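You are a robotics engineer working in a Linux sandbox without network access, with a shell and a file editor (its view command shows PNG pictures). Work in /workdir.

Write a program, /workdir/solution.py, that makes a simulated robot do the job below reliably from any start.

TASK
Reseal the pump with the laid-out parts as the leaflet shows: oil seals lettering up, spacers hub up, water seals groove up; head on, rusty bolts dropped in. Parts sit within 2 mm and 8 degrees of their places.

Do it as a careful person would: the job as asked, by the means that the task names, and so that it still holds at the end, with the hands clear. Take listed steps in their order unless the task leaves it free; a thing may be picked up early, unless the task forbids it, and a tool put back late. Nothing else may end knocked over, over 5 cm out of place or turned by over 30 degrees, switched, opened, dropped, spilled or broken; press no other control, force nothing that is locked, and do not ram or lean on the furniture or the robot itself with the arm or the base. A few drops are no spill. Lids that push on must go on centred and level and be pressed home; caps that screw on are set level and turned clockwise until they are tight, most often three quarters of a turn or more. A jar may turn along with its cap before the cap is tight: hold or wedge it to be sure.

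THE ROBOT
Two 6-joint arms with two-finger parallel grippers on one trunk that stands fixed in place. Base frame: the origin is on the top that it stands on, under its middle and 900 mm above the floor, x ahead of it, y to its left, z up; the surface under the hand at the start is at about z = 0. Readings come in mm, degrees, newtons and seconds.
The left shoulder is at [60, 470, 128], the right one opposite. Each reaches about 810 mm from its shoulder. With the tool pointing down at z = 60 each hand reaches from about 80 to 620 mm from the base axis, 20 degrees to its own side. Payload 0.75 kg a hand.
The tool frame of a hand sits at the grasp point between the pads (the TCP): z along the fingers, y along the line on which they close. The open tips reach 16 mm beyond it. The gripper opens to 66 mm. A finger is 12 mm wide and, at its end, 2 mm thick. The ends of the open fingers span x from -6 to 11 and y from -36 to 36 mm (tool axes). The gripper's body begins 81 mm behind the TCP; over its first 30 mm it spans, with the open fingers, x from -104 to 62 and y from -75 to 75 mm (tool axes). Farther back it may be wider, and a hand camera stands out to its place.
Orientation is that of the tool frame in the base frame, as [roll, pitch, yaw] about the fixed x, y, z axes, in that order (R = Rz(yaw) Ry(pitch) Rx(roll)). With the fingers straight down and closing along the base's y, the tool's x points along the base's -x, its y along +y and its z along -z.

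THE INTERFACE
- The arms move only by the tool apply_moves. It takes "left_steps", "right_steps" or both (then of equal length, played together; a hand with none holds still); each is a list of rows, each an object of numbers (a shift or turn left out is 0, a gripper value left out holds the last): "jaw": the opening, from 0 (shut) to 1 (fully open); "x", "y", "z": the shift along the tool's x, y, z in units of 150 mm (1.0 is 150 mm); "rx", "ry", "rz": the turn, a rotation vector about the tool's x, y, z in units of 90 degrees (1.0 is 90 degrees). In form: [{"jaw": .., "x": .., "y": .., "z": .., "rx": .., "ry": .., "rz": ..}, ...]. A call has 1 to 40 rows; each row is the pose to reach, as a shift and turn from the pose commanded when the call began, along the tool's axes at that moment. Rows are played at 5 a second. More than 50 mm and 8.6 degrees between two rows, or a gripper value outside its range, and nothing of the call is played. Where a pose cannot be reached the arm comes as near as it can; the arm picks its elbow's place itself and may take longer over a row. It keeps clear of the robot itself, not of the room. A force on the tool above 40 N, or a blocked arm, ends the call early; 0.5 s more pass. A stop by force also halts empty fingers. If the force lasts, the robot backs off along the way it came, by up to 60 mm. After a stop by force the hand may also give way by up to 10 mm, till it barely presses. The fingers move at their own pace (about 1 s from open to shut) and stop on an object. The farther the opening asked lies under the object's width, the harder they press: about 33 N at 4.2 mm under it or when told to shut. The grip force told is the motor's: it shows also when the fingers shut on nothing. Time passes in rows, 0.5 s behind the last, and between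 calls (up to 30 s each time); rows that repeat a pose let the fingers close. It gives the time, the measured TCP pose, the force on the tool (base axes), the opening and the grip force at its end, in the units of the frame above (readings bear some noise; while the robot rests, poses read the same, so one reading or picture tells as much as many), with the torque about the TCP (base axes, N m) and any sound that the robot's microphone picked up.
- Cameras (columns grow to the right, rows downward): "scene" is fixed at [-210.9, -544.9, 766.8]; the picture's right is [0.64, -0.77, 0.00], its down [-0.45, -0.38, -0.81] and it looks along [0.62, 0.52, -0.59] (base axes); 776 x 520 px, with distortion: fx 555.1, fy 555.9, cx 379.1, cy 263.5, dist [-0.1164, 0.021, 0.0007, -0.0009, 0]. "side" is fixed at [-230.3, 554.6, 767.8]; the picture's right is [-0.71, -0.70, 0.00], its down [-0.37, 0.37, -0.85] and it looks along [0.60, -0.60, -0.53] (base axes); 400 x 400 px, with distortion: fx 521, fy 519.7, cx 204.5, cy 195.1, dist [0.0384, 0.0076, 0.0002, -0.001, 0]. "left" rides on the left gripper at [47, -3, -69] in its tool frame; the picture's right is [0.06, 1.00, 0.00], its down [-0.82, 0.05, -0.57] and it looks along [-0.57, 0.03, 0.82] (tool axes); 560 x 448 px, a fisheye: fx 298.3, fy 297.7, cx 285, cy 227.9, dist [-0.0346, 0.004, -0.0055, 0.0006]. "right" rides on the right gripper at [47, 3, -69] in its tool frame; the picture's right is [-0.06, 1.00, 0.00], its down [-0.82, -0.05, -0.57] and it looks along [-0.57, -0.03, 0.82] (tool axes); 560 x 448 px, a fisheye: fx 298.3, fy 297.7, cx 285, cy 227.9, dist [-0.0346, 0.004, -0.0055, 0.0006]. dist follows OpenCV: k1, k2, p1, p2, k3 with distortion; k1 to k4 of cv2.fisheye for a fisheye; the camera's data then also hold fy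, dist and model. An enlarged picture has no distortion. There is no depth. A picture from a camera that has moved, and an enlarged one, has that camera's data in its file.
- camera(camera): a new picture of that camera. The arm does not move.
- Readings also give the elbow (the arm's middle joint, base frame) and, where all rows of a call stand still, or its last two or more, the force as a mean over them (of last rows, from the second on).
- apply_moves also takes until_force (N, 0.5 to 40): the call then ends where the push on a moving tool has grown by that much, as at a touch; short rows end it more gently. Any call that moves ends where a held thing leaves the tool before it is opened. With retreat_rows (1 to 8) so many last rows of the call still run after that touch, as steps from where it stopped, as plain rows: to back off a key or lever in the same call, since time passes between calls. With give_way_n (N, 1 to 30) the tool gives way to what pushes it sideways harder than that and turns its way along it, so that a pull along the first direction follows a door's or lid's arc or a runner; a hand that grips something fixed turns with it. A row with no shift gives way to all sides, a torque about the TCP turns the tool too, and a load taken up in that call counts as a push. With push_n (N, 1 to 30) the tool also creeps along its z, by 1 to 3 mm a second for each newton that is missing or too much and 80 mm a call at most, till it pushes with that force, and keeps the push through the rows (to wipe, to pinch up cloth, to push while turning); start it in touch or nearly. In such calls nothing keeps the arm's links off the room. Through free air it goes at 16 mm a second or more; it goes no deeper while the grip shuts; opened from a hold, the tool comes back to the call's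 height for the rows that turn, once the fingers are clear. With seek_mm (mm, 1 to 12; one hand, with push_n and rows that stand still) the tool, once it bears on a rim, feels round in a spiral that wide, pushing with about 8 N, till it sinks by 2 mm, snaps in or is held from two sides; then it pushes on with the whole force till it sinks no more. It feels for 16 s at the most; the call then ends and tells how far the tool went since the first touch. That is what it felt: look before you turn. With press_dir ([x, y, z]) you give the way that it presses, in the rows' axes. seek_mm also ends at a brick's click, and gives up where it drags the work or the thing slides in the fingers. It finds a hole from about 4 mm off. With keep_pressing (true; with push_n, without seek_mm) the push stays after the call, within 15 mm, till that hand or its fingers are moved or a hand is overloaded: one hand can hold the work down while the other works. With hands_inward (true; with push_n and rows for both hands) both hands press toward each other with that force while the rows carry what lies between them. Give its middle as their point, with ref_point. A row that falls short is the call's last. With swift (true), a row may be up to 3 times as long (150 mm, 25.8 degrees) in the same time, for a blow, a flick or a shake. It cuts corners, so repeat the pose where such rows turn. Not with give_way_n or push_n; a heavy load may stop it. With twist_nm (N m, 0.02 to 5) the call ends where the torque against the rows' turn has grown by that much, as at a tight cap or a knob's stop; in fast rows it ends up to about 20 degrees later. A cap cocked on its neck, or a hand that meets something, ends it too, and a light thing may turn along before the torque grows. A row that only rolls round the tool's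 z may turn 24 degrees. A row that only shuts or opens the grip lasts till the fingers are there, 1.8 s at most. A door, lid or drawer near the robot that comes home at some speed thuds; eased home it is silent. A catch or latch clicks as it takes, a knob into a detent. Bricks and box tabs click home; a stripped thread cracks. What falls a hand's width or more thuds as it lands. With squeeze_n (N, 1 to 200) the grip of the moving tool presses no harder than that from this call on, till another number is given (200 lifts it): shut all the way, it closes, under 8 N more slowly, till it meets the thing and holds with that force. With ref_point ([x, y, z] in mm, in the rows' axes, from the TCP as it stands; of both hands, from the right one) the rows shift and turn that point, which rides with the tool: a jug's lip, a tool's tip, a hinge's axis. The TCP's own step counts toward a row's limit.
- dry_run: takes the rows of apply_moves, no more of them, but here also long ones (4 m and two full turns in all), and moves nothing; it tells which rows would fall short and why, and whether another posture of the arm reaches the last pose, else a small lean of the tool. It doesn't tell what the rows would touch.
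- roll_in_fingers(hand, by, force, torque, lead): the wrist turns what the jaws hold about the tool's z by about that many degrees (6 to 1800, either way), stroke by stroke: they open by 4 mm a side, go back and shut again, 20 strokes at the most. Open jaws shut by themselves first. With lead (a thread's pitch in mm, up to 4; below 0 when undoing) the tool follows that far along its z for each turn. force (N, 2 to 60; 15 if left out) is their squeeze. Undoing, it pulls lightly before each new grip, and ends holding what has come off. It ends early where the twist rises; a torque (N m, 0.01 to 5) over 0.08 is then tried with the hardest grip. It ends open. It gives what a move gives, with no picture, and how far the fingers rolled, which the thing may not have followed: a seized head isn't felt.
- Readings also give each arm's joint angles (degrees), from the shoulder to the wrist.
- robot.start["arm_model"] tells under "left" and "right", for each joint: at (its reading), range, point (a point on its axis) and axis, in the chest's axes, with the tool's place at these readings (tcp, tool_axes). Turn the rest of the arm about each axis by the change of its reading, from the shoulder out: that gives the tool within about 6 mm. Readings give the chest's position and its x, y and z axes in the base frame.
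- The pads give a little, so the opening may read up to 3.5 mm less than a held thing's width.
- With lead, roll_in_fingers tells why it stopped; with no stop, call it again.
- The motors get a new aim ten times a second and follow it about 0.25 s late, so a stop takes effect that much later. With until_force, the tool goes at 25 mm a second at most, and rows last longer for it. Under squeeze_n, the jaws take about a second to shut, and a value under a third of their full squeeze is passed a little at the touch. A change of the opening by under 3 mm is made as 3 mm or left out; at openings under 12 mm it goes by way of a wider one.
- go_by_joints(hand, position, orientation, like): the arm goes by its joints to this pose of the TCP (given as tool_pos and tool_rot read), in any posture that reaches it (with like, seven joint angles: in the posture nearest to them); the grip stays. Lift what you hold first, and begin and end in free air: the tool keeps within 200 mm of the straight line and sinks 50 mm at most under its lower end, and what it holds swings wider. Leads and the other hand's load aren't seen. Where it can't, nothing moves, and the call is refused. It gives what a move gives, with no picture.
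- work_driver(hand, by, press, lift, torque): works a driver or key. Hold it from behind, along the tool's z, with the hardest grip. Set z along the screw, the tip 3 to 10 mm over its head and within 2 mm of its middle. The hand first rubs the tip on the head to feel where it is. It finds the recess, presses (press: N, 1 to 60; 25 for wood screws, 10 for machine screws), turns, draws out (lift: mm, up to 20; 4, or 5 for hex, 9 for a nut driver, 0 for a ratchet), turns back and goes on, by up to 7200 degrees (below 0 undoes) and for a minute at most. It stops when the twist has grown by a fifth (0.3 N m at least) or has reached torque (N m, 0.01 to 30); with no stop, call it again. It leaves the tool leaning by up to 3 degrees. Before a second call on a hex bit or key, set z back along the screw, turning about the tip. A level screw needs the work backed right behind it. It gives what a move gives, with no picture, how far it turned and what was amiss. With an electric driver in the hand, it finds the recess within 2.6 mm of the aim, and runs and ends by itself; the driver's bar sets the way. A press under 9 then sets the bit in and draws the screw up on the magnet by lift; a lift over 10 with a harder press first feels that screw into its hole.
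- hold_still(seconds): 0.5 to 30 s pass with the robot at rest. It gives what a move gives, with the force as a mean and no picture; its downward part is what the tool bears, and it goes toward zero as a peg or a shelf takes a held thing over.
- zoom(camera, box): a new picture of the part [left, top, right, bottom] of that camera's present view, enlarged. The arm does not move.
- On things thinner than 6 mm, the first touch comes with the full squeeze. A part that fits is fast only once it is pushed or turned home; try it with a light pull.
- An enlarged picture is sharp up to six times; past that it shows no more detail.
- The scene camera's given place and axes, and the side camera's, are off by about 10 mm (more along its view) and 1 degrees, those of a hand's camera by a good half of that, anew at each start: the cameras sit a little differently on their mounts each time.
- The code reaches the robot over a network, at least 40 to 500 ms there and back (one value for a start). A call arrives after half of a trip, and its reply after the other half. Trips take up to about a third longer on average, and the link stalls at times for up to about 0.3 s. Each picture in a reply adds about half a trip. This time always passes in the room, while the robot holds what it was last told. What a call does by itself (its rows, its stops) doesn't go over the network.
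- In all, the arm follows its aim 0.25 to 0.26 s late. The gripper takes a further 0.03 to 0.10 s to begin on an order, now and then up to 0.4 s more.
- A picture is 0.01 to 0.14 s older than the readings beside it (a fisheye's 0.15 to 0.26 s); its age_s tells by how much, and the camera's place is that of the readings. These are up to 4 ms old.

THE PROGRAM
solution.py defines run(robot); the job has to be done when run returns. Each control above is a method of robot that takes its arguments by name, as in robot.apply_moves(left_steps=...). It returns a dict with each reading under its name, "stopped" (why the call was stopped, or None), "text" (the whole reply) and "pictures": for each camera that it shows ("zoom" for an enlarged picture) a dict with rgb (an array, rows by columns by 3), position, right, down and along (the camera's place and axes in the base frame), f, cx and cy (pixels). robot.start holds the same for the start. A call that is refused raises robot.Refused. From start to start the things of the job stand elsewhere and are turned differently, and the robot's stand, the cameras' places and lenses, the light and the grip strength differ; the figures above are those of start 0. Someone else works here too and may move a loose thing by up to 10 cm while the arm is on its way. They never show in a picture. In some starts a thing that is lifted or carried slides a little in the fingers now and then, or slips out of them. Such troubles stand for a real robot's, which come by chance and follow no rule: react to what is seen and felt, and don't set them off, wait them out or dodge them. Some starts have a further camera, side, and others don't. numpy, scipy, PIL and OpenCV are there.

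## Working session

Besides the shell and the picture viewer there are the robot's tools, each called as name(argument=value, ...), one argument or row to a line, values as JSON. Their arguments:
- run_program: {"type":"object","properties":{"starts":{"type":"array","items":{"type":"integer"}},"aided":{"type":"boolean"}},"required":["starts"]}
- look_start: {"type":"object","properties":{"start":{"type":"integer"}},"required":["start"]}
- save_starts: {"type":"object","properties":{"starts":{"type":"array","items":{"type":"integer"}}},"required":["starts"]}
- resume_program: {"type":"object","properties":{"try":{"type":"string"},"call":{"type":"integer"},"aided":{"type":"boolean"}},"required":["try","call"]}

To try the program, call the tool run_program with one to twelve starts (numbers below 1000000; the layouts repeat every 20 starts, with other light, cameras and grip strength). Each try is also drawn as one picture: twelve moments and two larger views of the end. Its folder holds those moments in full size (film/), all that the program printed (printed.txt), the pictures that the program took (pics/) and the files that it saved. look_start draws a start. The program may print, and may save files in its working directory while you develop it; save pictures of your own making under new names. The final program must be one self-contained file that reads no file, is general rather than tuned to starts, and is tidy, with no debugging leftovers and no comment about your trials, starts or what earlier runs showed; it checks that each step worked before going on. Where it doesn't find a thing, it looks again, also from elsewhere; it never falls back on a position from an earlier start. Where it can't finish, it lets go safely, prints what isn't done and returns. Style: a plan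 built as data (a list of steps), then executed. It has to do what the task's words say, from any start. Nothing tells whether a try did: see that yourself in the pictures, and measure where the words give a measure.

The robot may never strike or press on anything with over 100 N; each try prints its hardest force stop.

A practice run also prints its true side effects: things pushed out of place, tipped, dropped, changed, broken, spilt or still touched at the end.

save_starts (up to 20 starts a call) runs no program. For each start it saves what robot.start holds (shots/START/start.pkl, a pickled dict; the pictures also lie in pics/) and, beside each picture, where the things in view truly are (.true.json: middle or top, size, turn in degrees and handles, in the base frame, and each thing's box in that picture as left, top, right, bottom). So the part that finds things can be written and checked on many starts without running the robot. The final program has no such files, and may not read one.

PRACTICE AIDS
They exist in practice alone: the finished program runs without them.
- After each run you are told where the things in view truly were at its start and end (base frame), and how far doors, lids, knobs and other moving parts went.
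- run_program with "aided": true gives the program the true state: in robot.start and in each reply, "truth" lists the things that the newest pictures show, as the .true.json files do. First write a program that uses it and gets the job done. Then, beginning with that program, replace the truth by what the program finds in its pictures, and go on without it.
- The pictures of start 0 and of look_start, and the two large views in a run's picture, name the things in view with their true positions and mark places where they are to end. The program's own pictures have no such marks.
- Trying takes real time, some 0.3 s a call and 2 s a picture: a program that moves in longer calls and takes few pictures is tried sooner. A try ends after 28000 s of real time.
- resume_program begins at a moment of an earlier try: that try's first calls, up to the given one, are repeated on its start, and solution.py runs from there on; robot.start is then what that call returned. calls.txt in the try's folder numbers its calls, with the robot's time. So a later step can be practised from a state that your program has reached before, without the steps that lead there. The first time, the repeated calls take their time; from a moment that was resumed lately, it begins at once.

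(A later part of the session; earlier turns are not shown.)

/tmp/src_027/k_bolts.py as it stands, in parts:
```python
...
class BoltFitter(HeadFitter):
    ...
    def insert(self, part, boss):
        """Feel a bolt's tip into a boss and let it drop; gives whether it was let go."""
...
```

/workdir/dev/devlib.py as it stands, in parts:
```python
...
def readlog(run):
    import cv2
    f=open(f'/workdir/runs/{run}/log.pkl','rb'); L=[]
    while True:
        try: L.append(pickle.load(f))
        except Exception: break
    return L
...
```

```bash
cd /workdir; cat > /tmp/tr.py <<'E'
import sys,re,glob
for d in sorted(glob.glob('/workdir/runs/%s_start*'%sys.argv[1])):
    print('==',d.split('/')[-1]); line=''
    for l in open(d+'/out.txt'):
        if 'TRIAL' in l:
            if line: print(line)
            line=re.sub(r'\[\d+\] TRIAL ','',l.strip()); line=l.split()[0]+line[:line.index(']')+7].ljust(26)
        elif ' M ' in l:
            m=re.match(r'.* M (\d) t (\S+) \[(.*?)\] \[(.*?)\] share (\S+) w (\S+) gf (\S+) tip \[(.*?)\]',l)
            d_=list(map(float,m[3].split())); t=list(map(float,m[4].split())); tip=list(map(float,m[8].split()))
            if m[1]=='0': line+=' gf%4.1f w%4.1f tip(%4.1f,%4.1f,%4.1f) s%s |'%(float(m[7]),float(m[6]),tip[0],tip[1],tip[2],m[5])
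            else: line+=' dz%5.1f r%4.1f w%4.1f s%s|'%(d_[2],t[0],float(m[6]),m[5])
        elif 'DROPPED' in l: line+=' DROPPED'
        elif 'Error' in l or 'Failed' in l or 'Lost' in l or ' hop ' in l or 'set down' in l:
            if line: print(line)
            line=''
            if 'set down' not in l: print('   ',l.strip()[:110])
    print(line)
E
python /tmp/tr.py 032
```

```text
== 032_start23
    [65] hop left 26 -32 80 [ 53.12  43.38  61.76 -27.09  62.22  89.71]
[83][near 39 -5] left          gf26.6 w25.5 tip(-0.2, 0.7,34.5) s0.82 | dz -2.3 r 0.2 w25.3 s0.88| dz -6.3 r 0.3 w25.3 s0.89|
[102][near 42 -5] left          gf27.0 w25.5 tip(-0.2, 0.4,37.7) s0.85 | dz -1.6 r-0.0 w25.3 s0.87| dz -5.2 r-0.1 w25.3 s0.89|
[121][near 36 -5] left          gf26.6 w25.5 tip(-0.1, 0.9,31.1) s0.79 | dz -2.5 r 0.1 w25.3 s0.86| dz -8.0 r 0.6 w25.3 s0.87|
[139][near 32.50 -5] left       gf26.8 w26.9 tip(-0.0, 0.0,29.4) s0.81 | dz -2.8 r 0.1 w25.3 s0.87| dz -5.0 r 0.2 w25.3 s0.85|
[157][near 44.50 -5] left       gf26.7 w25.5 tip(-0.2,-0.0,39.5) s0.88 | dz -1.5 r 0.1 w25.3 s0.88| dz -4.2 r 0.1 w25.3 s0.88|
[175][near 39 -20] left         gf27.3 w25.5 tip(-0.1, 0.3,33.9) s0.81 | dz -0.7 r 0.4 w25.3 s0.76| dz -4.5 r 0.3 w25.3 s0.78|
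[191][near 36 -20] left         gf26.7 w25.8 tip(-0.1, 0.2,31.3) s0.73 | dz -1.6 r 0.5 w25.3 s0.80| dz -6.4 r 0.4 w25.3 s0.82|
[208][near 42 -20] left         gf26.8 w25.5 tip(-0.1, 0.0,36.6) s0.77 | dz -0.5 r 0.5 w25.3 s0.79| dz -3.6 r 0.5 w25.3 s0.82|
[224][near 39 -35] left         gf26.9 w25.5 tip(-0.3, 1.7,34.1) s0.84 | dz -0.3 r 0.1 w25.3 s0.81| dz -3.7 r-1.3 w25.3 s0.76|
[240][near 36 -35] left         gf26.9 w25.8 tip(-0.2, 2.9,33.6) s0.82 | dz -1.4 r 0.2 w25.3 s0.83| dz -1.3 r 0.2 w25.3 s0.85|
[256][near 39 10] left          gf26.7 w25.5 tip( 0.0,-0.3,33.7) s0.86 | dz -2.2 r 0.3 w25.3 s0.88| dz -6.7 r 0.5 w25.3 s0.90|
[274][near 33 -45] left         gf26.9 w25.5 tip(-0.5, 5.3,34.6) s0.95 | dz -1.1 r 0.1 w25.3 s0.88| dz -1.2 r 0.1 w25.3 s0.86|
[291][near 39 -5] left          gf26.6 w25.5 tip(-0.2,-0.8,32.3) s0.79 | dz -2.3 r 0.2 w25.3 s0.86| dz -7.0 r 0.6 w25.3 s0.89|
[310][near 42 -5] left          gf26.5 w25.5 tip(-0.2, 0.2,35.5) s0.82 | dz -1.9 r 0.1 w25.3 s0.88| dz -5.8 r 0.2 w25.3 s0.92|
== 032_start28
    [66] hop left 26 -32 120 [ 47.7   35.91  77.27 -36.15  50.71  65.62]
[84][near 39 -5] left          gf25.0 w25.5 tip(-0.4,-0.5,32.0) s0.70 | dz -1.6 r-0.1 w25.5 s0.71| dz -6.5 r-0.2 w25.5 s0.80|
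[100][near 42 -5] left          gf25.3 w25.5 tip(-0.2, 1.3,36.1) s0.80 | dz -0.8 r-0.1 w25.5 s0.82| dz -3.5 r-0.1 w25.5 s0.81|
[116][near 36 -5] left          gf24.7 w25.5 tip(-0.4, 2.0,31.7) s0.75 | dz -1.4 r-0.0 w25.5 s0.77| dz -6.4 r 0.1 w25.5 s0.80|
[133][near 32.50 -5] left       gf25.0 w28.2 tip(-0.4, 2.4,27.9) s0.73 | dz -4.0 r 0.1 w25.5 s0.76| dz-10.2 r 0.1 w25.5 s0.80|
[150][near 44.50 -5] left       gf24.3 w25.5 tip(-0.1, 0.0,38.8) s0.78 | dz -0.5 r 0.0 w25.5 s0.79| dz -1.8 r-0.1 w25.5 s0.80|
[167][near 39 -20] left         gf25.0 w25.5 tip(-0.1, 4.0,34.0) s0.71 | dz -1.8 r-0.3 w25.5 s0.68| dz -5.6 r-0.2 w25.5 s0.71|
[184][near 36 -20] left         gf24.6 w25.8 tip(-0.2, 1.1,30.2) s0.71 | dz -2.4 r-0.8 w25.5 s0.70| dz -7.3 r-0.9 w25.5 s0.70|
[201][near 42 -20] left         gf25.3 w25.5 tip(-0.2, 2.6,35.7) s0.68 | dz -1.8 r-0.4 w25.5 s0.69| dz -4.3 r-0.3 w25.5 s0.70|
[218][near 39 -35] left         gf24.9 w25.5 tip(-0.3, 4.3,34.9) s0.68 | dz -0.3 r 0.7 w25.5 s0.71| dz -2.0 r 1.0 w25.5 s0.74|
[235][near 36 -35] left         gf24.4 w25.5 tip(-0.2, 0.9,32.7) s0.70 | dz -2.6 r-1.7 w25.5 s0.71| dz -6.4 r-2.0 w25.5 s0.71|
[252][near 39 10] left          gf24.6 w25.5 tip( 0.3, 2.3,33.4) s0.74 | dz -1.5 r 0.2 w25.5 s0.78| dz -6.2 r 0.1 w25.5 s0.78|
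[270][near 33 -45] left         gf24.9 w30.3 tip(-0.4, 4.6,29.5) s0.77 | dz -7.3 r-1.5 w25.5 s0.75| dz-10.8 r-2.1 w25.5 s0.77|
[291][near 39 -5] left          gf25.2 w25.5 tip(-0.1, 0.7,34.0) s0.77 | dz -1.0 r 0.2 w25.5 s0.78| dz -4.8 r 0.1 w25.5 s0.81|
[308][near 42 -5] left          gf25.0 w25.5 tip(-0.1, 0.5,36.9) s0.78 | dz -1.0 r 0.2 w25.5 s0.80| dz -3.0 r 0.1 w25.5 s0.82|
== 032_start34
[70][far 42 -12] left          gf21.0 w25.4 tip( 0.0,-0.7,36.8) s0.78 | dz -1.1 r 0.0 w25.4 s0.79| dz -3.5 r-1.6 w25.4 s0.53|
[90][far 42 -26] left          gf21.4 w25.4 tip(-0.0, 3.2,37.5) s0.73 | dz -1.1 r 0.1 w25.4 s0.71| dz -6.8 r-0.1 w25.4 s0.66|
[106][far 39 -26] left          gf20.8 w25.4 tip(-0.1, 4.5,33.4) s0.73 | DROPPED
[121][far 42 -40] left          gf20.8 w25.4 tip(-0.2, 2.3,35.1) s0.70 | dz -1.3 r 0.2 w25.4 s0.69| dz -6.6 r 0.2 w25.4 s0.76|
[137][far 39 -12] left          gf20.9 w25.4 tip(-0.1, 0.4,33.1) s0.77 | dz -2.4 r 0.0 w25.4 s0.78| dz -9.6 r-0.1 w25.4 s0.79|
[156][far 44 -12] left          gf21.2 w25.4 tip(-0.0,-0.3,36.7) s0.77 | dz -1.4 r 0.1 w25.4 s0.78| dz -6.9 r 0.1 w25.4 s0.80|
[174][far 36 -26] left          gf20.9 w25.7 tip(-0.2, 1.7,31.4) s0.76 | dz -3.0 r 0.1 w25.4 s0.77| dz -6.0 r 1.3 w25.4 s0.46|
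    [193] hop left 26 -44 140 [ 36.53  32.5   83.55 -24.18  35.15  37.06]
[213][near 39 -5] left          gf21.0 w25.4 tip( 0.1, 0.2,33.1) s0.78 | dz -3.3 r 0.2 w25.4 s0.78| dz -9.9 r 0.5 w25.4 s0.84|
[229][near 42 -5] left          gf20.9 w25.4 tip( 0.2,-1.7,37.3) s0.77 | dz -1.3 r-0.5 w25.4 s0.78| dz -6.5 r 1.1 w25.4 s0.72|
[245][near 36 -5] left          gf21.0 w25.4 tip( 0.2,-0.4,32.5) s0.78 | dz -3.2 r 0.5 w25.4 s0.78| dz-11.1 r 0.5 w25.4 s0.48|
    raise Lost("the head is not where it stood")
    sol.Lost: the head is not where it stood

== 032_start35
    [64] hop left 26 -28 100 [ 55.95  48.59  64.46 -62.1   45.85  86.41]
[86][near 39 -5] left          gf23.7 w25.5 tip(-0.1,-0.5,33.9) s0.80 | dz -1.8 r 0.3 w25.3 s0.84| dz -6.0 r 0.2 w25.3 s0.84|
[104][near 42 -5] left          gf24.2 w25.3 tip(-0.0, 1.2,37.6) s0.83 | dz -0.9 r 0.1 w25.3 s0.86| dz -4.4 r 0.0 w25.3 s0.87|
[122][near 36 -5] left          gf23.9 w25.3 tip(-0.1, 0.1,31.3) s0.76 | dz -1.6 r 0.2 w25.3 s0.79| dz -8.2 r-0.1 w25.3 s0.87|
[138][near 32.50 -5] left       gf24.3 w26.8 tip(-0.1, 1.5,29.0) s0.78 | dz -3.2 r 0.1 w25.3 s0.82| dz -9.9 r-0.0 w25.3 s0.86|
[154][near 44.50 -5] left       gf24.3 w25.3 tip(-0.1, 0.3,39.5) s0.85 | dz -1.0 r 0.1 w25.3 s0.85| dz -3.4 r 0.2 w25.3 s0.85|
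[170][near 39 -20] left         gf23.8 w25.3 tip(-0.1, 0.9,32.4) s0.75 | dz -1.5 r 0.2 w25.3 s0.74| dz -6.7 r 0.2 w25.3 s0.77|
[187][near 36 -20] left         gf23.9 w25.5 tip(-0.1, 1.7,31.2) s0.76 | dz -1.4 r 0.2 w25.3 s0.75| dz -7.5 r 0.3 w25.3 s0.77|
[207][near 42 -20] left         gf24.3 w25.3 tip(-0.0, 1.4,36.9) s0.76 | dz -0.8 r 0.1 w25.3 s0.79| dz -5.1 r 0.2 w25.3 s0.78|
[226][near 39 -35] left         gf23.6 w25.3 tip(-0.1, 4.5,35.6) s0.66 | dz -1.2 r 0.3 w25.3 s0.68| dz -4.9 r 0.3 w25.3 s0.66|
[242][near 36 -35] left         gf24.4 w25.5 tip(-0.1, 4.5,33.3) s0.71 | dz -0.1 r 2.0 w25.3 s0.69| dz -6.5 r 0.2 w25.3 s0.66|
[263][near 39 10] left          gf24.3 w25.3 tip( 0.3, 2.1,34.9) s0.82 | dz -1.6 r 0.1 w25.3 s0.82| dz -6.2 r 0.1 w25.3 s0.83|
[281][near 33 -45] left         gf24.2 w27.7 tip(-0.4, 4.4,31.6) s0.80 | dz -3.8 r-0.1 w25.3 s0.80| dz -6.1 r-0.0 w25.3 s0.80|
[298][near 39 -5] left          gf24.3 w25.3 tip(-0.1,-0.1,33.7) s0.74 | dz -1.6 r 0.0 w25.3 s0.79| dz -7.2 r-0.1 w25.3 s0.83|
[314][near 42 -5] left          gf24.0 w26.2 tip( 1.1, 0.7,36.7) s0.76 | dz -2.6 r-3.3 w25.3 s0.83| dz -5.6 r-3.5 w25.3 s0.82|
== 032_start36
[65][far 33 -50] right        
    raise Lost("the head is not in the fingers")
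    sol.Lost: the head is not in the fingers

== 032_start41
    [64] hop right 26 36 -130 [ 49.89  56.5   48.67 -26.93  23.72  22.97]
    raise Lost("the head is not in the fingers")
    sol.Lost: the head is not in the fingers

== 032_start42
[63][far 39 -40] left          gf22.0 w25.6 tip(-0.3,-2.4,29.7) s0.47 | dz -2.7 r-0.9 w25.3 s0.77| dz -9.9 r-2.1 w25.3 s0.41|
[86][far 36 -40] left          gf22.1 w29.1 tip(-0.2,-2.4,30.4) s0.74 | dz -5.4 r 0.0 w25.3 s0.79| dz -8.4 r 0.2 w25.3 s0.71|
[107][far 42 -40] left          gf21.9 w25.3 tip(-0.0,-3.7,35.6) s0.73 | dz -1.2 r-0.2 w25.3 s0.71| dz -3.9 r-0.4 w25.3 s0.80|
[128][far 33 -50] left          gf21.6 w30.1 tip( 0.0,-3.8,30.3) s0.87 | dz -6.9 r-0.2 w25.3 s0.58| dz -8.3 r 1.7 w25.3 s0.55|
[150][far 39 -50] left          gf21.9 w29.4 tip(-0.0,-3.2,31.1) s0.85 | dz -6.6 r-0.7 w25.3 s0.63| dz -8.0 r 1.7 w25.3 s0.54|
    [172] hop left 26 -32 130 [ 51.99  50.12  62.13 -54.46  24.72  55.18]
[190][near 39 -5] left          gf22.7 w25.3 tip(-0.1, 0.7,34.5) s0.85 | dz -2.8 r-0.1 w25.3 s0.89| dz -7.0 r-0.1 w25.3 s0.89|
[207][near 42 -5] left          gf22.0 w25.6 tip( 0.1, 1.2,36.9) s0.86 | dz -1.8 r-0.1 w25.3 s0.88| dz -5.5 r-0.1 w25.3 s0.87|
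[226][near 36 -5] left          gf21.8 w25.3 tip(-0.2, 0.2,30.9) s0.83 | dz -2.8 r-0.0 w25.3 s0.86| dz-10.0 r-0.1 w25.3 s0.88|
[242][near 32.50 -5] left       gf22.0 w28.2 tip(-0.2, 2.5,27.9) s0.83 | dz -5.0 r-0.4 w25.3 s0.85| dz-13.0 r-0.2 w25.3 s0.89|
[258][near 44.50 -5] left       gf22.0 w25.6 tip(-0.0, 0.3,38.5) s0.87 | dz -1.2 r 0.1 w25.3 s0.81| dz -4.1 r 0.1 w25.3 s0.83|
[277][near 39 -20] left         gf22.0 w25.6 tip(-0.1, 2.4,33.2) s0.72 | dz -2.5 r 0.1 w25.3 s0.75| dz -8.2 r 0.0 w25.3 s0.76|
[295][near 36 -20] left         gf22.1 w26.9 tip(-0.3, 1.4,29.7) s0.75 | dz -4.1 r-0.2 w25.3 s0.79| dz-11.0 r-0.2 w25.3 s0.78|
[312][near 42 -20] left         gf21.9 w25.3 tip(-0.1, 1.9,37.3) s0.75 | dz -1.2 r 0.1 w25.3 s0.77| dz -5.0 r 0.1 w25.3 s0.76|
[329][near 39 -35] left         gf22.2 w25.3 tip(-0.2, 3.5,34.7) s0.75 | dz -1.6 r 0.1 w25.3 s0.71| dz -6.5 r 0.1 w25.3 s0.68|
[345][near 36 -35] left         gf22.4 w27.2 tip(-0.5, 4.9,31.9) s0.77 | dz -3.6 r-0.0 w25.3 s0.73| dz -8.6 r 0.0 w25.3 s0.69|
[365][near 39 10] left          gf21.4 w25.6 tip( 0.3, 2.3,34.6) s0.85 | dz -2.7 r-0.0 w25.3 s0.83| dz -7.5 r-0.1 w25.3 s0.85|
[382][near 33 -45] left         gf21.6 w29.8 tip(-0.6, 4.2,29.5) s0.89 | dz -6.4 r-0.6 w25.3 s0.82| dz-10.4 r-1.6 w25.3 s0.73|
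[399][near 39 -5] left          gf22.0 w25.3 tip( 0.0, 2.4,33.9) s0.87 | dz -2.6 r-0.1 w25.3 s0.82| dz -7.6 r 0.1 w25.3 s0.86|
[417][near 42 -5] left          gf21.9 w25.6 tip(-0.0, 0.7,35.7) s0.84 | dz -2.5 r 0.1 w25.3 s0.85| dz -6.5 r 0.1 w25.3 s0.84|
== 032_start49
    [64] hop left 26 -36 100 [ 48.13  52.63  48.89 -36.28  60.9   76.53]
[79][near 39 -5] left          gf32.9 w25.3 tip( 0.2, 0.7,34.5) s0.79 | dz -0.0 r-0.1 w25.3 s0.75| dz -0.0 r-0.1 w25.3 s0.77|
[95][near 42 -5] left          gf33.5 w25.3 tip( 0.2, 0.3,36.0) s0.77 | dz -0.1 r-0.0 w25.3 s0.77| dz -0.1 r-0.0 w25.3 s0.80|
[111][near 36 -5] left          gf33.5 w25.5 tip( 0.2,-0.1,31.2) s0.78 | dz -0.4 r-0.1 w25.3 s0.78| dz -0.5 r-0.2 w25.3 s0.76|
[127][near 32.50 -5] left       gf32.9 w26.8 tip( 0.2, 0.3,29.7) s0.74 | dz -2.1 r 0.2 w25.3 s0.72| dz -2.2 r 0.1 w25.3 s0.78|
[144][near 44.50 -5] left       gf33.1 w25.3 tip( 0.2,-0.7,38.8) s0.79 | dz -0.1 r-0.1 w25.3 s0.76| dz -0.1 r-0.1 w25.3 s0.79|
[160][near 39 -20] left         gf32.7 w25.3 tip( 0.1,-0.4,34.4) s0.75 | dz -0.0 r-0.1 w25.3 s0.80| dz -0.0 r-0.1 w25.3 s0.78|
[177][near 36 -20] left         gf33.0 w25.3 tip( 0.2, 0.1,31.9) s0.68 | dz -0.2 r-0.5 w25.3 s0.76| dz -0.3 r-0.5 w25.3 s0.75|
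[193][near 42 -20] left         gf32.5 w25.3 tip( 0.1,-0.9,37.2) s0.73 | dz -0.1 r-0.3 w25.3 s0.77| dz -0.1 r-0.3 w25.3 s0.75|
[209][near 39 -35] left         gf32.8 w25.3 tip(-0.1,-3.5,34.9) s0.68 | dz  0.0 r-0.3 w25.3 s0.67| dz -0.0 r-0.2 w25.3 s0.67|
[225][near 36 -35] left         gf33.2 w25.3 tip(-0.1,-4.0,34.1) s0.68 | dz -0.3 r-0.2 w25.3 s0.65| dz -0.3 r-0.2 w25.3 s0.65|
[242][near 39 10] left          gf32.6 w25.3 tip(-0.2,-1.1,32.1) s0.81 | dz  0.0 r 0.1 w25.3 s0.82| dz -0.0 r 0.1 w25.3 s0.82|
[262][near 33 -45] left         gf33.2 w25.3 tip(-0.2,-3.6,35.0) s0.71 | dz -0.4 r-0.3 w25.3 s0.69| dz -0.4 r-0.2 w25.3 s0.68|
[278][near 39 -5] left          gf32.8 w25.3 tip( 0.2, 0.3,32.0) s0.75 | dz -0.1 r-0.1 w25.3 s0.77| dz -0.1 r-0.2 w25.3 s0.78|
[301][near 42 -5] left          gf33.6 w25.3 tip( 0.2, 1.2,36.6) s0.77 | dz -0.1 r-0.2 w25.3 s0.79| dz -0.1 r-0.2 w25.3 s0.77|
== 032_start50
    [64] hop right 38 40 -110 [ 44.39  47.21  52.31 -14.54  66.98  48.38]
[83][near 39 -5] left          gf26.6 w25.5 tip(-0.2, 0.7,33.1) s0.80 | dz -0.9 r-0.1 w25.5 s0.82| dz -6.1 r-0.1 w25.5 s0.84|
[102][near 42 -5] left          gf27.0 w25.5 tip(-0.1,-0.8,37.5) s0.81 | dz -1.0 r-0.0 w25.5 s0.85| dz -3.9 r-0.1 w25.5 s0.84|
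[119][near 36 -5] left          gf26.5 w26.2 tip(-0.2, 0.3,30.6) s0.80 | dz -2.0 r-0.0 w25.5 s0.82| dz -8.0 r 0.0 w25.5 s0.83|
[136][near 32.50 -5] left       gf26.5 w26.9 tip(-0.2,-1.4,30.0) s0.82 | dz -2.9 r 0.0 w25.5 s0.82| dz -8.9 r 0.0 w25.5 s0.83|
[152][near 44.50 -5] left       gf27.1 w25.5 tip(-0.1, 0.0,39.1) s0.86 | dz -0.7 r-0.1 w25.5 s0.84| dz -3.4 r-0.1 w25.5 s0.84|
[168][near 39 -20] left         gf26.8 w25.5 tip(-0.2,-0.8,34.4) s0.84 | dz -0.8 r-0.1 w25.5 s0.82| dz -5.3 r-0.1 w25.5 s0.85|
[185][near 36 -20] left         gf27.0 w25.5 tip( 0.2, 1.8,32.8) s0.75 | dz -2.8 r-0.1 w25.5 s0.73| dz -7.5 r-0.4 w25.5 s0.74|
[204][near 42 -20] left         gf26.7 w25.5 tip( 0.2, 0.7,37.6) s0.74 | dz -0.9 r-0.1 w25.5 s0.74| dz -3.8 r-0.1 w25.5 s0.74|
[220][near 39 -35] left         gf27.5 w25.5 tip( 0.1, 0.7,34.6) s0.79 | dz -1.8 r-0.1 w25.5 s0.76| dz -3.2 r-0.2 w25.5 s0.71|
[238][near 36 -35] left         gf27.3 w25.5 tip( 0.2, 2.9,31.0) s0.44 | dz -1.5 r-1.7 w25.5 s0.44| dz -6.0 r-1.8 w25.5 s0.46|
[256][near 39 10] left          gf27.2 w25.5 tip(-0.3,-0.6,34.3) s0.81 | dz -1.3 r-0.1 w25.5 s0.82| dz -5.1 r-0.2 w25.5 s0.83|
== 032_start54
[64][far 42 -12] left          gf19.9 w25.4 tip(-0.0, 2.7,37.8) s0.79 | DROPPED
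[80][far 42 -26] left          gf19.8 w25.4 tip(-0.1, 1.6,36.3) s0.70 | DROPPED
[96][far 39 -26] left          gf19.9 w25.4 tip(-0.1, 2.7,34.4) s0.70 | DROPPED
[111][far 42 -40] left          gf20.2 w25.4 tip(-0.2, 4.5,38.1) s0.73 | dz -6.0 r-0.2 w24.7 s0.64| DROPPED
[128][far 39 -12] left          gf20.1 w25.7 tip(-0.1, 0.8,30.6) s0.75 | DROPPED
[142][far 44 -12] left          gf19.8 w25.4 tip( 0.0,-0.1,38.7) s0.78 | DROPPED
[154][far 36 -26] left          gf19.7 w25.4 tip(-0.1, 1.5,31.8) s0.71 | DROPPED
[168][far 33 -50] left          gf19.8 w26.4 tip(-0.4, 6.4,33.5) s0.84 | DROPPED
[184][far 39 -50] left          gf19.7 w25.4 tip(-0.3, 4.1,36.0) s0.39 | dz -2.0 r-0.7 w25.4 s0.49| DROPPED
    raise Lost("the head is not where it stood")
    sol.Lost: the head is not where it stood

== 032_start56
    [63] hop right 26 44 -50 [ 46.23  55.97  39.62 -24.33  62.93  68.95]
    raise Lost("the head is not where it stood")
    sol.Lost: the head is not where it stood

== 032_start58
    [65] hop left 26 -40 120 [ 41.39  35.59  81.01 -42.05  37.01  67.55]
[81][near 39 -5] left          gf28.0 w25.5 tip(-0.0,-0.0,34.8) s0.79 | dz -0.5 r 0.3 w25.5 s0.77| dz -2.8 r 0.3 w25.5 s0.79|
[97][near 42 -5] left          gf28.5 w25.5 tip( 0.1, 0.2,35.1) s0.78 | dz -0.4 r 0.3 w25.5 s0.78| dz -2.6 r 0.1 w25.5 s0.78|
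[113][near 36 -5] left          gf27.8 w26.0 tip(-0.3,-0.2,29.4) s0.71 | dz -1.3 r-0.1 w25.5 s0.70| dz -2.4 r-0.1 w25.5 s0.72|
[130][near 32.50 -5] left       gf27.9 w28.3 tip(-0.3, 1.1,27.1) s0.75 | dz -3.8 r-0.3 w25.5 s0.75| dz -6.7 r-0.3 w25.5 s0.78|
[146][near 44.50 -5] left       gf27.6 w25.5 tip(-0.0, 1.0,39.3) s0.79 | dz  0.1 r-0.0 w25.5 s0.79| dz  0.1 r-0.1 w25.5 s0.80|
[162][near 39 -20] left         gf28.3 w25.5 tip(-0.1, 3.0,35.0) s0.71 | dz -0.6 r-0.0 w25.5 s0.72| dz -1.4 r 0.1 w25.5 s0.75|
[178][near 36 -20] left         gf28.3 w25.5 tip(-0.1, 2.7,31.1) s0.71 | dz -0.7 r-0.1 w25.5 s0.73| dz -1.6 r-0.7 w25.5 s0.72|
[194][near 42 -20] left         gf28.0 w25.5 tip(-0.1, 3.0,36.3) s0.70 | dz -1.2 r-0.6 w25.5 s0.75| dz -2.7 r-0.2 w25.5 s0.74|
[210][near 39 -35] left         gf27.9 w25.5 tip(-0.2, 3.6,34.9) s0.71 | dz -1.8 r-1.5 w25.5 s0.75| dz -1.9 r-1.6 w25.5 s0.74|
[226][near 36 -35] left         gf27.3 w25.5 tip(-0.2, 5.0,33.1) s0.72 | dz -1.5 r-0.6 w25.5 s0.75| dz -1.4 r-0.5 w25.5 s0.72|
[242][near 39 10] left          gf28.5 w25.5 tip( 0.4, 0.3,34.0) s0.83 | dz -0.8 r 0.1 w25.5 s0.81| dz -3.3 r-0.0 w25.5 s0.83|
[262][near 33 -45] left         gf27.5 w28.1 tip(-0.8, 4.0,31.1) s0.79 | dz -3.2 r 0.2 w25.5 s0.85| dz -3.1 r 0.2 w25.5 s0.85|
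[279][near 39 -5] left          gf27.7 w25.5 tip( 0.0, 0.3,34.0) s0.77 | dz -0.4 r-0.1 w25.5 s0.74| dz -2.8 r-0.2 w25.5 s0.76|
[295][near 42 -5] left          gf27.9 w25.5 tip( 0.1, 0.5,37.5) s0.79 | dz -0.4 r 0.1 w25.5 s0.78| dz -2.0 r-0.1 w25.5 s0.79|
```

```bash
cd /workdir; cat > /tmp/tt.py <<'E'
import sys; sys.path.insert(0,'/workdir/dev')
from devlib import *
run,a,b=sys.argv[1],int(sys.argv[2]),int(sys.argv[3]); L=readlog(run); t=None
for n in range(a,b+1):
    name,k,r=L[n]; rows=k.get('left_steps',[])
    tt=r.get('time'); t=t or tt
    print(n,name[:5],len(rows),'t %.1f'%(tt-t) if tt else '',r.get('left_gripper_width',''),r.get('left_tool_pos',''),r.get('left_ft_force',''))
E
python /tmp/tt.py 031_start58 379 397; python /tmp/tt.py 031_start50 451 470; python /tmp/tt.py 031_start41 500 522; grep " M " runs/032_start42/out.txt | sed -n 16,33p | cut -c1-90
```

```text
379 apply 2 t 0.0 26.8 [167.7, 95.1, 44.1] [-0.2, -1.9, 0.6]
380 apply 10 t 2.8 25.5 [168.1, 92.9, 80.0] [0.8, -4.1, -21.7]
381 apply 33 t 10.4 25.5 [292.9, 213.0, 159.4] [8.7, -11.0, -13.1]
382 apply 11 t 13.5 25.5 [315.2, 257.4, 169.7] [7.7, -6.6, -15.0]
383 zoom 0    
384 apply 11 t 17.4 25.5 [391.1, 255.5, 171.8] [-8.3, 4.1, -13.9]
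385 apply 8 t 19.8 25.5 [388.9, 256.3, 157.2] [17.4, -11.7, -9.9]
386 apply 4 t 21.5 25.5 [386.4, 257.7, 157.2] [7.9, -5.4, -13.7]
387 apply 4 t 23.2 25.5 [388.4, 256.6, 157.3] [9.7, -7.0, -11.8]
388 apply 5 t 25.1 25.5 [387.6, 256.4, 157.9] [10.0, -7.3, -11.6]
389 apply 9 t 27.8 25.5 [388.9, 256.1, 144.9] [-6.2, 5.2, -10.5]
390 apply 12 t 31.1 25.5 [388.9, 256.0, 136.2] [-10.8, 8.5, 2.6]
391 apply 2 t 32.3 25.5 [388.8, 256.0, 136.4] [-7.7, 6.4, -7.6]
392 apply 2 t 33.8 44.5 [388.9, 256.0, 136.5] [-0.7, -0.5, -2.0]
393 apply 6 t 35.9 44.5 [389.0, 255.8, 173.0] [0.5, -0.9, -6.3]
394 apply 10 t 39.0 66.0 [402.5, 272.9, 225.6] [2.3, -2.0, -5.3]
395 zoom 0    
396 apply 17 t 44.7 26.0 [203.1, 6.1, 25.6] [-5.8, 24.7, -0.4]
397 zoom 0    
451 apply 2 t 0.0 26.9 [133.9, 17.3, 46.8] [-0.9, 4.6, 2.6]
452 apply 10 t 2.6 25.5 [134.5, 15.0, 82.6] [0.5, -4.1, -20.3]
453 apply 18 t 7.0 25.5 [313.8, 156.0, 174.7] [12.1, -12.7, -11.9]
454 zoom 0    
455 apply 11 t 10.3 25.5 [388.8, 154.3, 173.0] [-13.3, 11.6, -16.6]
456 apply 8 t 12.6 25.5 [388.7, 154.9, 159.2] [17.8, -15.3, -9.0]
457 apply 4 t 14.1 25.5 [386.6, 158.0, 158.6] [11.2, -9.4, -13.5]
458 apply 4 t 15.6 25.5 [388.6, 156.6, 159.3] [11.3, -9.5, -13.7]
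459 apply 4 t 17.1 25.5 [387.6, 156.3, 159.7] [9.5, -9.0, -13.8]
460 apply 9 t 19.6 25.5 [388.7, 156.9, 147.8] [-1.4, 1.4, -8.0]
461 apply 4 t 21.0 25.5 [388.4, 155.9, 147.3] [-8.3, 6.9, -8.0]
462 apply 12 t 24.1 25.5 [390.0, 154.6, 139.6] [-12.4, 12.1, 3.6]
463 apply 4 t 25.6 25.5 [389.5, 154.4, 148.3] [7.0, -6.2, -17.2]
464 apply 4 t 27.3 25.5 [387.7, 154.9, 149.8] [6.2, -6.0, -16.0]
465 apply 5 t 29.1 25.5 [389.3, 156.3, 151.2] [14.4, -12.2, -11.7]
466 apply 4 t 30.6 25.5 [387.1, 156.5, 152.0] [10.1, -8.0, -13.8]
467 apply 4 t 32.1 25.5 [387.6, 156.3, 152.5] [8.4, -6.3, -13.3]
468 apply 12 t 35.3 25.5 [389.2, 154.4, 142.4] [-3.8, 3.1, -2.5]
469 apply 16 t 39.2 25.5 [389.8, 154.0, 142.5] [-12.2, 12.5, -0.9]
470 apply 10 t 41.9 25.5 [389.8, 154.0, 142.3] [-11.5, 10.6, 9.2]
500 apply 2 t 0.0 30.2 [166.7, 55.5, 40.1] [-0.1, 3.1, 1.1]
501 apply 10 t 2.6 25.5 [168.9, 53.0, 75.1] [-0.1, -3.0, -21.0]
502 apply 18 t 6.8 25.5 [323.7, 213.2, 166.9] [12.7, -13.5, -9.5]
503 zoom 0    
504 apply 10 t 9.8 25.5 [395.7, 208.8, 174.0] [-13.6, 10.2, -16.7]
505 apply 8 t 12.0 25.5 [395.1, 209.9, 161.5] [17.0, -14.5, -9.5]
506 apply 4 t 13.4 25.5 [393.0, 211.4, 161.9] [14.9, -10.9, -10.3]
507 apply 4 t 14.7 25.3 [393.1, 210.9, 160.8] [17.1, -12.6, -10.8]
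508 apply 4 t 16.7 0.0 [393.0, 210.2, 170.9] [-2.4, 2.4, -0.2]
509 go_by 0 t 17.5 0.0 [393.0, 210.1, 170.9] [-1.9, 1.5, -0.2]
510 go_by 0 t 18.3 0.0 [395.1, 209.0, 177.7] [0.4, -0.5, -7.0]
511 apply 4 t 19.7 0.0 [393.1, 210.9, 180.0] [4.6, -3.4, -3.7]
512 apply 4 t 21.1 0.0 [391.4, 210.9, 180.3] [1.0, -1.4, -5.3]
513 apply 4 t 22.5 0.0 [392.5, 210.5, 180.7] [6.7, -6.3, -0.6]
514 apply 19 t 26.8 0.0 [394.8, 210.1, 160.9] [-6.1, 6.2, 6.6]
515 apply 4 t 28.2 0.0 [394.5, 210.4, 160.8] [-1.1, 1.3, -2.0]
516 apply 4 t 29.6 0.0 [393.5, 210.3, 161.0] [-1.4, 0.7, -2.0]
517 apply 4 t 31.0 0.0 [394.8, 209.8, 161.0] [2.2, -0.7, 0.7]
518 apply 4 t 32.3 0.0 [394.2, 208.9, 161.1] [3.7, -3.5, 0.3]
519 apply 5 t 33.9 0.0 [393.7, 210.2, 161.1] [-0.5, 1.4, -2.3]
520 apply 4 t 35.3 0.0 [394.2, 210.4, 161.3] [-3.5, 3.5, -2.9]
521 apply 19 t 39.7 0.0 [395.8, 209.4, 153.1] [-15.6, 13.1, 19.4]
522 apply 5 t 41.3 0.0 [398.5, 208.4, 177.4] [4.4, -3.7, -4.5]
[197] M 0 t 444.1 [-0.03  0.39  0.12] [-0.3  -0.41  0.01] share 0.85 w 25.30 gf 22.70 tip 
[199] M 1 t 447.6 [ 0.01 -0.08 -2.8 ] [-0.08 -0.06  0.3 ] share 0.89 w 25.30 gf 21.90 tip 
[201] M 2 t 459.1 [-0.09 -0.05 -6.95] [-0.06  0.08  1.61] share 0.89 w 25.30 gf 21.90 tip 
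[216] M 0 t 488.1 [-0.56 -0.84  0.32] [-0.3  -0.53  0.03] share 0.86 w 25.60 gf 22.00 tip 
[218] M 1 t 491.6 [ 0.15 -0.06 -1.76] [-0.1   0.09  0.21] share 0.88 w 25.30 gf 21.90 tip 
[220] M 2 t 503.1 [ 0.04 -0.06 -5.55] [-0.07  0.21  1.3 ] share 0.87 w 25.30 gf 21.70 tip 
[232] M 0 t 528.0 [ 0.35 -0.79  0.14] [-0.23  0.11 -0.07] share 0.83 w 25.30 gf 21.80 tip 
[234] M 1 t 531.6 [-0.02 -0.04 -2.77] [-0.03  0.02  0.04] share 0.86 w 25.30 gf 22.50 tip 
[236] M 2 t 543.1 [  0.08  -0.15 -10.03] [-0.08 -0.16  0.45] share 0.88 w 25.30 gf 22.30 t
[248] M 0 t 566.0 [-0.08 -1.36 -0.03] [-0.32  0.1  -0.05] share 0.83 w 28.20 gf 22.00 tip 
[250] M 1 t 569.6 [ 0.33 -0.49 -5.  ] [-0.36 -0.62  0.23] share 0.85 w 25.30 gf 22.00 tip 
[252] M 2 t 581.1 [  0.16  -0.48 -12.99] [-0.25 -0.42  1.8 ] share 0.89 w 25.30 gf 22.00 t
[267] M 0 t 609.4 [-0.08 -1.08  0.28] [-0.24  0.16 -0.03] share 0.87 w 25.60 gf 22.00 tip 
[269] M 1 t 612.9 [ 0.4   0.02 -1.23] [ 0.06 -0.3   0.24] share 0.81 w 25.30 gf 21.90 tip 
[271] M 2 t 624.5 [ 0.43  0.   -4.07] [ 0.05 -0.44  1.12] share 0.83 w 25.30 gf 21.90 tip 
[285] M 0 t 651.6 [ 0.3  -1.1   0.29] [-0.08 -0.65 -0.26] share 0.72 w 25.60 gf 22.00 tip 
[287] M 1 t 655.0 [ 0.2   0.07 -2.51] [ 0.15 -0.41  0.25] share 0.75 w 25.30 gf 22.00 tip 
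[289] M 2 t 666.5 [ 0.12 -0.04 -8.2 ] [ 0.01 -0.36  1.44] share 0.76 w 25.30 gf 22.00 tip 
```

```bash
cd /workdir; for s in 36 41 56; do echo "== $s"; tail -22 runs/032_start$s/out.txt | grep -v "^ " | cut -c1-170; done; for s in 46 48 49 51 52 55 57 58 59; do echo "== 031 $s"; awk '/STEP head/{f=1} /STEP bolt/{f=0} f' runs/031_start$s/out.txt | grep -E "over pump|peck|touch|drawn|RESULT|beside" | tail -n +3 | cut -c1-120; done
```

```text
== 36
[57] inspect oil seal [436. -47.   0.] [435.53 -46.68  -0.82] 0.13 0.98
[59] inspect water seal [ 269. -158.    0.] [ 268.37 -157.21   -0.5 ] 0.19 0.94
[61] inspect oil seal [ 219. -161.    0.] [ 217.89 -160.26   -0.99] 0.04 1.00
[61] stock [[head [564.5  -33.5   23.09]] [water seal [366.02  83.55   2.56]] [water seal [470.9   93.75   1.88]] [water seal [ 268.37 -157.2     2.5 ]] [oil seal [435.54
[63] head [565.71 -33.86   0.51] [ 1.21 -0.36  1.41] -99.45 0.96 7.00 [1.00 1.00 0.00 0.00 0.00 0.90 0.98]
[65] head [565.72 -34.35   0.39] [ 1.22 -0.85  1.3 ] -99.53 0.95 9.08 [1.00 1.00 0.00 0.00 0.00 0.90 0.96]
[65] TRIAL [far 33 -50] right [ 51.49  57.65  45.18 -48.9   61.81  83.5 ]
[72] took head right 34.50 [ 2.26 -0.17 -0.06]
[75] Traceback (most recent call last):
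sol.Lost: the head is not in the fingers

== 41
[55] inspect oil seal [322. -86.   0.] [320.77 -83.87   2.11] 6.78 0.86
[57] inspect oil seal [ 278. -213.    0.] [ 277.27 -211.9     1.17] 0.15 1.00
[59] inspect oil seal [ 326. -219.    0.] [ 325.05 -217.6     1.02] 0.15 1.00
[61] inspect water seal [ 393. -225.    0.] [ 391.57 -222.72    1.62] 0.07 0.99
[61] stock [[head [566.5  68.5  25.4]] [water seal [ 391.57 -222.72    4.62]] [water seal [369.69  55.38   5.2 ]] [water seal [222.64  61.59   3.59]] [oil seal [ 277.27 -
[64] head [566.01  67.86   3.41] [-0.49 -0.64  2.01] 131.55 0.95 22.39 [0.96 1.00 0.00 0.00 0.00 0.94 0.93]
[64] hop right 26 36 -130 [ 49.89  56.5   48.67 -26.93  23.72  22.97]
[71] took head right 31.00 [3.69 3.3  1.93]
[74] Traceback (most recent call last):
sol.Lost: the head is not in the fingers

== 56
[61] stock [[head [564.5 -33.5  24.1]] [water seal [365.4   83.23   3.31]] [water seal [470.53  92.97   3.01]] [water seal [ 268.35 -156.68    3.59]] [oil seal [435.22 -4
[63] head [565.33 -33.18   1.44] [0.83 0.32 1.34] -99.38 0.96 12.95 [1.00 1.00 0.00 0.00 0.00 0.95 0.94]
[63] hop right 26 44 -50 [ 46.23  55.97  39.62 -24.33  62.93  68.95]
[69] took head right 25.20 [7.5  2.21 0.86]
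[70] lifted 22.28 [ 46.39  56.48  35.02 -23.03  67.02  67.01] [-12.40 -14.50 -12.60] 21.80
[72] STOPPED stopped in row 13 (right hand): the held thing left the tool; the commanded pose is now the measured one
[74] swung [515.07  18.22  62.57] [ 54.24  53.71  34.39 -27.36  70.38  75.54] [4.60 6.40 -5.30] 0.00
[76] swung [177.33 109.46 101.2 ] [ 90.82  51.17  33.24 -37.59  94.37 110.02] [-0.10 0.40 1.90] 0.00
[77] set down 11.65 [ 90.84  52.22  48.75 -39.55  80.33 121.7 ] [-0.70 2.50 5.30]
[78] set down 12.09 [ 90.86  52.29  49.19 -41.04  78.86 123.06] [-0.50 -1.80 3.30]
[79] set down 13.65 [ 90.84  52.34  49.59 -42.73  77.22 124.59] [-0.90 1.20 3.90]
[80] set down 14.15 [ 90.93  52.39  50.26 -44.54  75.48 126.55] [0.10 3.00 3.80]
[86] head [199.5  119.08   1.75] [  8.95 -14.52   0.31] 76.36 0.11 14.78 [0.03 0.00 0.28 0.00 0.31 0.09 0.12]
[88] head [203.48 121.68   1.07] [ 12.93 -11.91  -0.37] -106.56 0.12 0.76 [0.10 0.29 0.07 0.00 0.02 0.11 0.16]
[88] Traceback (most recent call last):
sol.Lost: the head is not where it stood

== 031 46
[377] pump beside head [-1.27 -0.34 -0.73] [0.   0.   0.01] 0.84 [1.00 0.62 1.00 0.59 1.00]
[386] over pump [-0.25  0.11  0.43] [0.53 0.12 0.15] [-3.50 2.10 4.10]
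[391] RESULT head [-0.95 -0.28 -0.59] [-0.01 -0.05  0.31]
== 031 48
[409] pump beside head [-1.04  0.02 -0.69] [-0.01  0.    0.05] 0.95 [1.00 1.00 1.00 0.75 1.00]
[416] over pump [1.29 0.69 8.71] [ 0.06 -0.77 -0.25] [-11.90 6.40 17.10]
[422] peck 0 [-1.39  0.29 20.97]
[423] touch [-1.12  1.2   8.8 ]
[424] drawn [0.9  0.5  7.67]
[425] over pump [1.07 1.94 5.99] [0.37 1.58 0.29] [-13.20 7.50 13.80]
[430] peck -1.40 [-1.85 -1.13 16.78]
[431] touch [-0.79 -1.76  9.31]
[432] drawn [ 0.93 -1.16  9.29]
[433] over pump [ 0.62 -1.38  9.23] [-0.11 -0.18 -0.49] [-12.70 4.80 16.90]
[440] peck 1.40 [-1.05  3.   17.73]
[441] touch [0.29 2.94 9.12]
[442] drawn [0.63 2.82 9.07]
[443] over pump [2.16 2.24 8.9 ] [-0.    0.03  0.33] [-16.00 8.20 15.90]
[447] peck -2.80 [-1.32 -3.28 16.69]
[448] touch [-1.17 -1.15  9.33]
[449] drawn [ 1.42 -0.9   7.41]
[450] over pump [ 0.57 -1.43  1.29] [-0.36  0.76  0.77] [-10.70 6.10 6.10]
[455] RESULT head [-0.39 -0.7  -0.94] [ 0.    0.03 -0.59]
== 031 49
[388] pump beside head [-0.26 -0.65  0.15] [-0.    0.   -0.02] 0.93 [1.00 1.00 0.75 0.92 1.00]
[398] over pump [-0.38  0.52 -0.39] [ 0.42  0.55 -0.41] [-5.10 4.60 0.50]
[403] RESULT head [-0.59 -0.67 -0.5 ] [-0.01  0.08 -0.37]
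== 031 51
[418] RESULT head [-224.4  -204.01  -83.95] [ -0.09   0.21 178.33]
[427] pump beside head [-0.59  0.29  0.12] [ 0.01 -0.    0.02] 0.97 [1.00 0.96 0.92 1.00 1.00]
[441] over pump [-1.03 -1.81  4.88] [ 0.52 -0.42  0.14] [-6.90 5.20 5.80]
[448] RESULT head [-1.69  0.81  5.56] [-0.12  0.07 -0.84]
[456] pump beside head [ 0.02 -0.   -0.  ] [ 0.   -0.    0.02] 0.78 [1.00 1.00 0.00 0.88 1.00]
[471] over pump [-0.41  0.27  0.61] [ 0.15  0.66 -0.04] [-7.90 5.30 0.50]
[476] RESULT head [-0.2  -0.65 -0.52] [-0.15  0.12  0.82]
== 031 52
[408] pump beside head [-0.03  0.07 -0.32] [0. 0. 0.] 0.71 [1.00 1.00 0.26 0.27 1.00]
[420] over pump [ 0.39  0.21 -0.29] [ 0.18  0.04 -0.36] [-11.80 5.30 1.60]
[425] RESULT head [-0.06  0.29 -0.58] [ 0.02 -0.07 -0.42]
== 031 55
[401] pump beside head [-0.76  0.69 -0.46] [ 0.    0.   -0.04] 0.69 [1.00 1.00 0.39 0.08 1.00]
[408] over pump [-0.17  0.14  7.49] [-0.27 -0.25 -0.14] [-10.30 8.60 8.10]
[414] peck 0 [-0.94 -0.14 20.46]
[415] touch [-0.74  0.54  8.09]
[416] drawn [ 1.59 -0.53  3.92]
[417] over pump [ 0.8  -1.05  0.33] [0.76 0.82 0.07] [-9.50 8.10 1.60]
[422] RESULT head [ 0.13 -0.39 -0.53] [-0.15  0.04 -0.03]
== 031 57
[331] pump beside head [ 0.21 -0.17  0.12] [-0.    0.    0.03] 0.57 [0.83 1.00 0.27 0.17 0.58]
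[338] over pump [ 1.22 -0.7   6.88] [-0.61 -0.21  0.16] [-13.10 8.50 10.70]
[342] peck 0 [-1.37 -0.05 17.05]
[343] touch [-0.45  1.14  7.5 ]
[344] drawn [ 1.85 -0.81  4.26]
[345] over pump [ 1.1  -1.02  0.27] [0.54 0.94 0.06] [-12.90 8.30 2.10]
[350] RESULT head [ 1.45 -1.4  -0.53] [ 0.02 -0.11 -0.03]
== 031 58
[383] pump beside head [-1.01 -0.2  -0.01] [ 0. -0. -0.] 0.94 [1.00 1.00 1.00 0.71 1.00]
[390] over pump [-0.05  0.6   3.36] [ 0.19 -0.06 -0.04] [-10.80 8.50 2.60]
[395] RESULT head [-1.27  0.85  0.3 ] [-0.12 -0.06  0.06]
== 031 59
[404] pump beside head [-0.75 -0.09 -0.62] [0.   0.   0.03] 0.80 [1.00 1.00 1.00 0.00 1.00]
[415] over pump [ 1.55 -1.28  7.95] [-0.5  -0.66 -0.03] [-4.90 4.30 11.40]
[422] peck 0 [-1.01 -0.17 20.86]
[423] touch [-1.26  0.94  8.45]
[424] drawn [1.6  0.04 4.98]
[425] over pump [ 1.22 -1.    0.74] [ 0.59  1.02 -0.14] [-13.20 10.80 0.90]
[430] RESULT head [ 0.38 -0.47 -0.44] [ 0.03 -0.08 -0.11]
```

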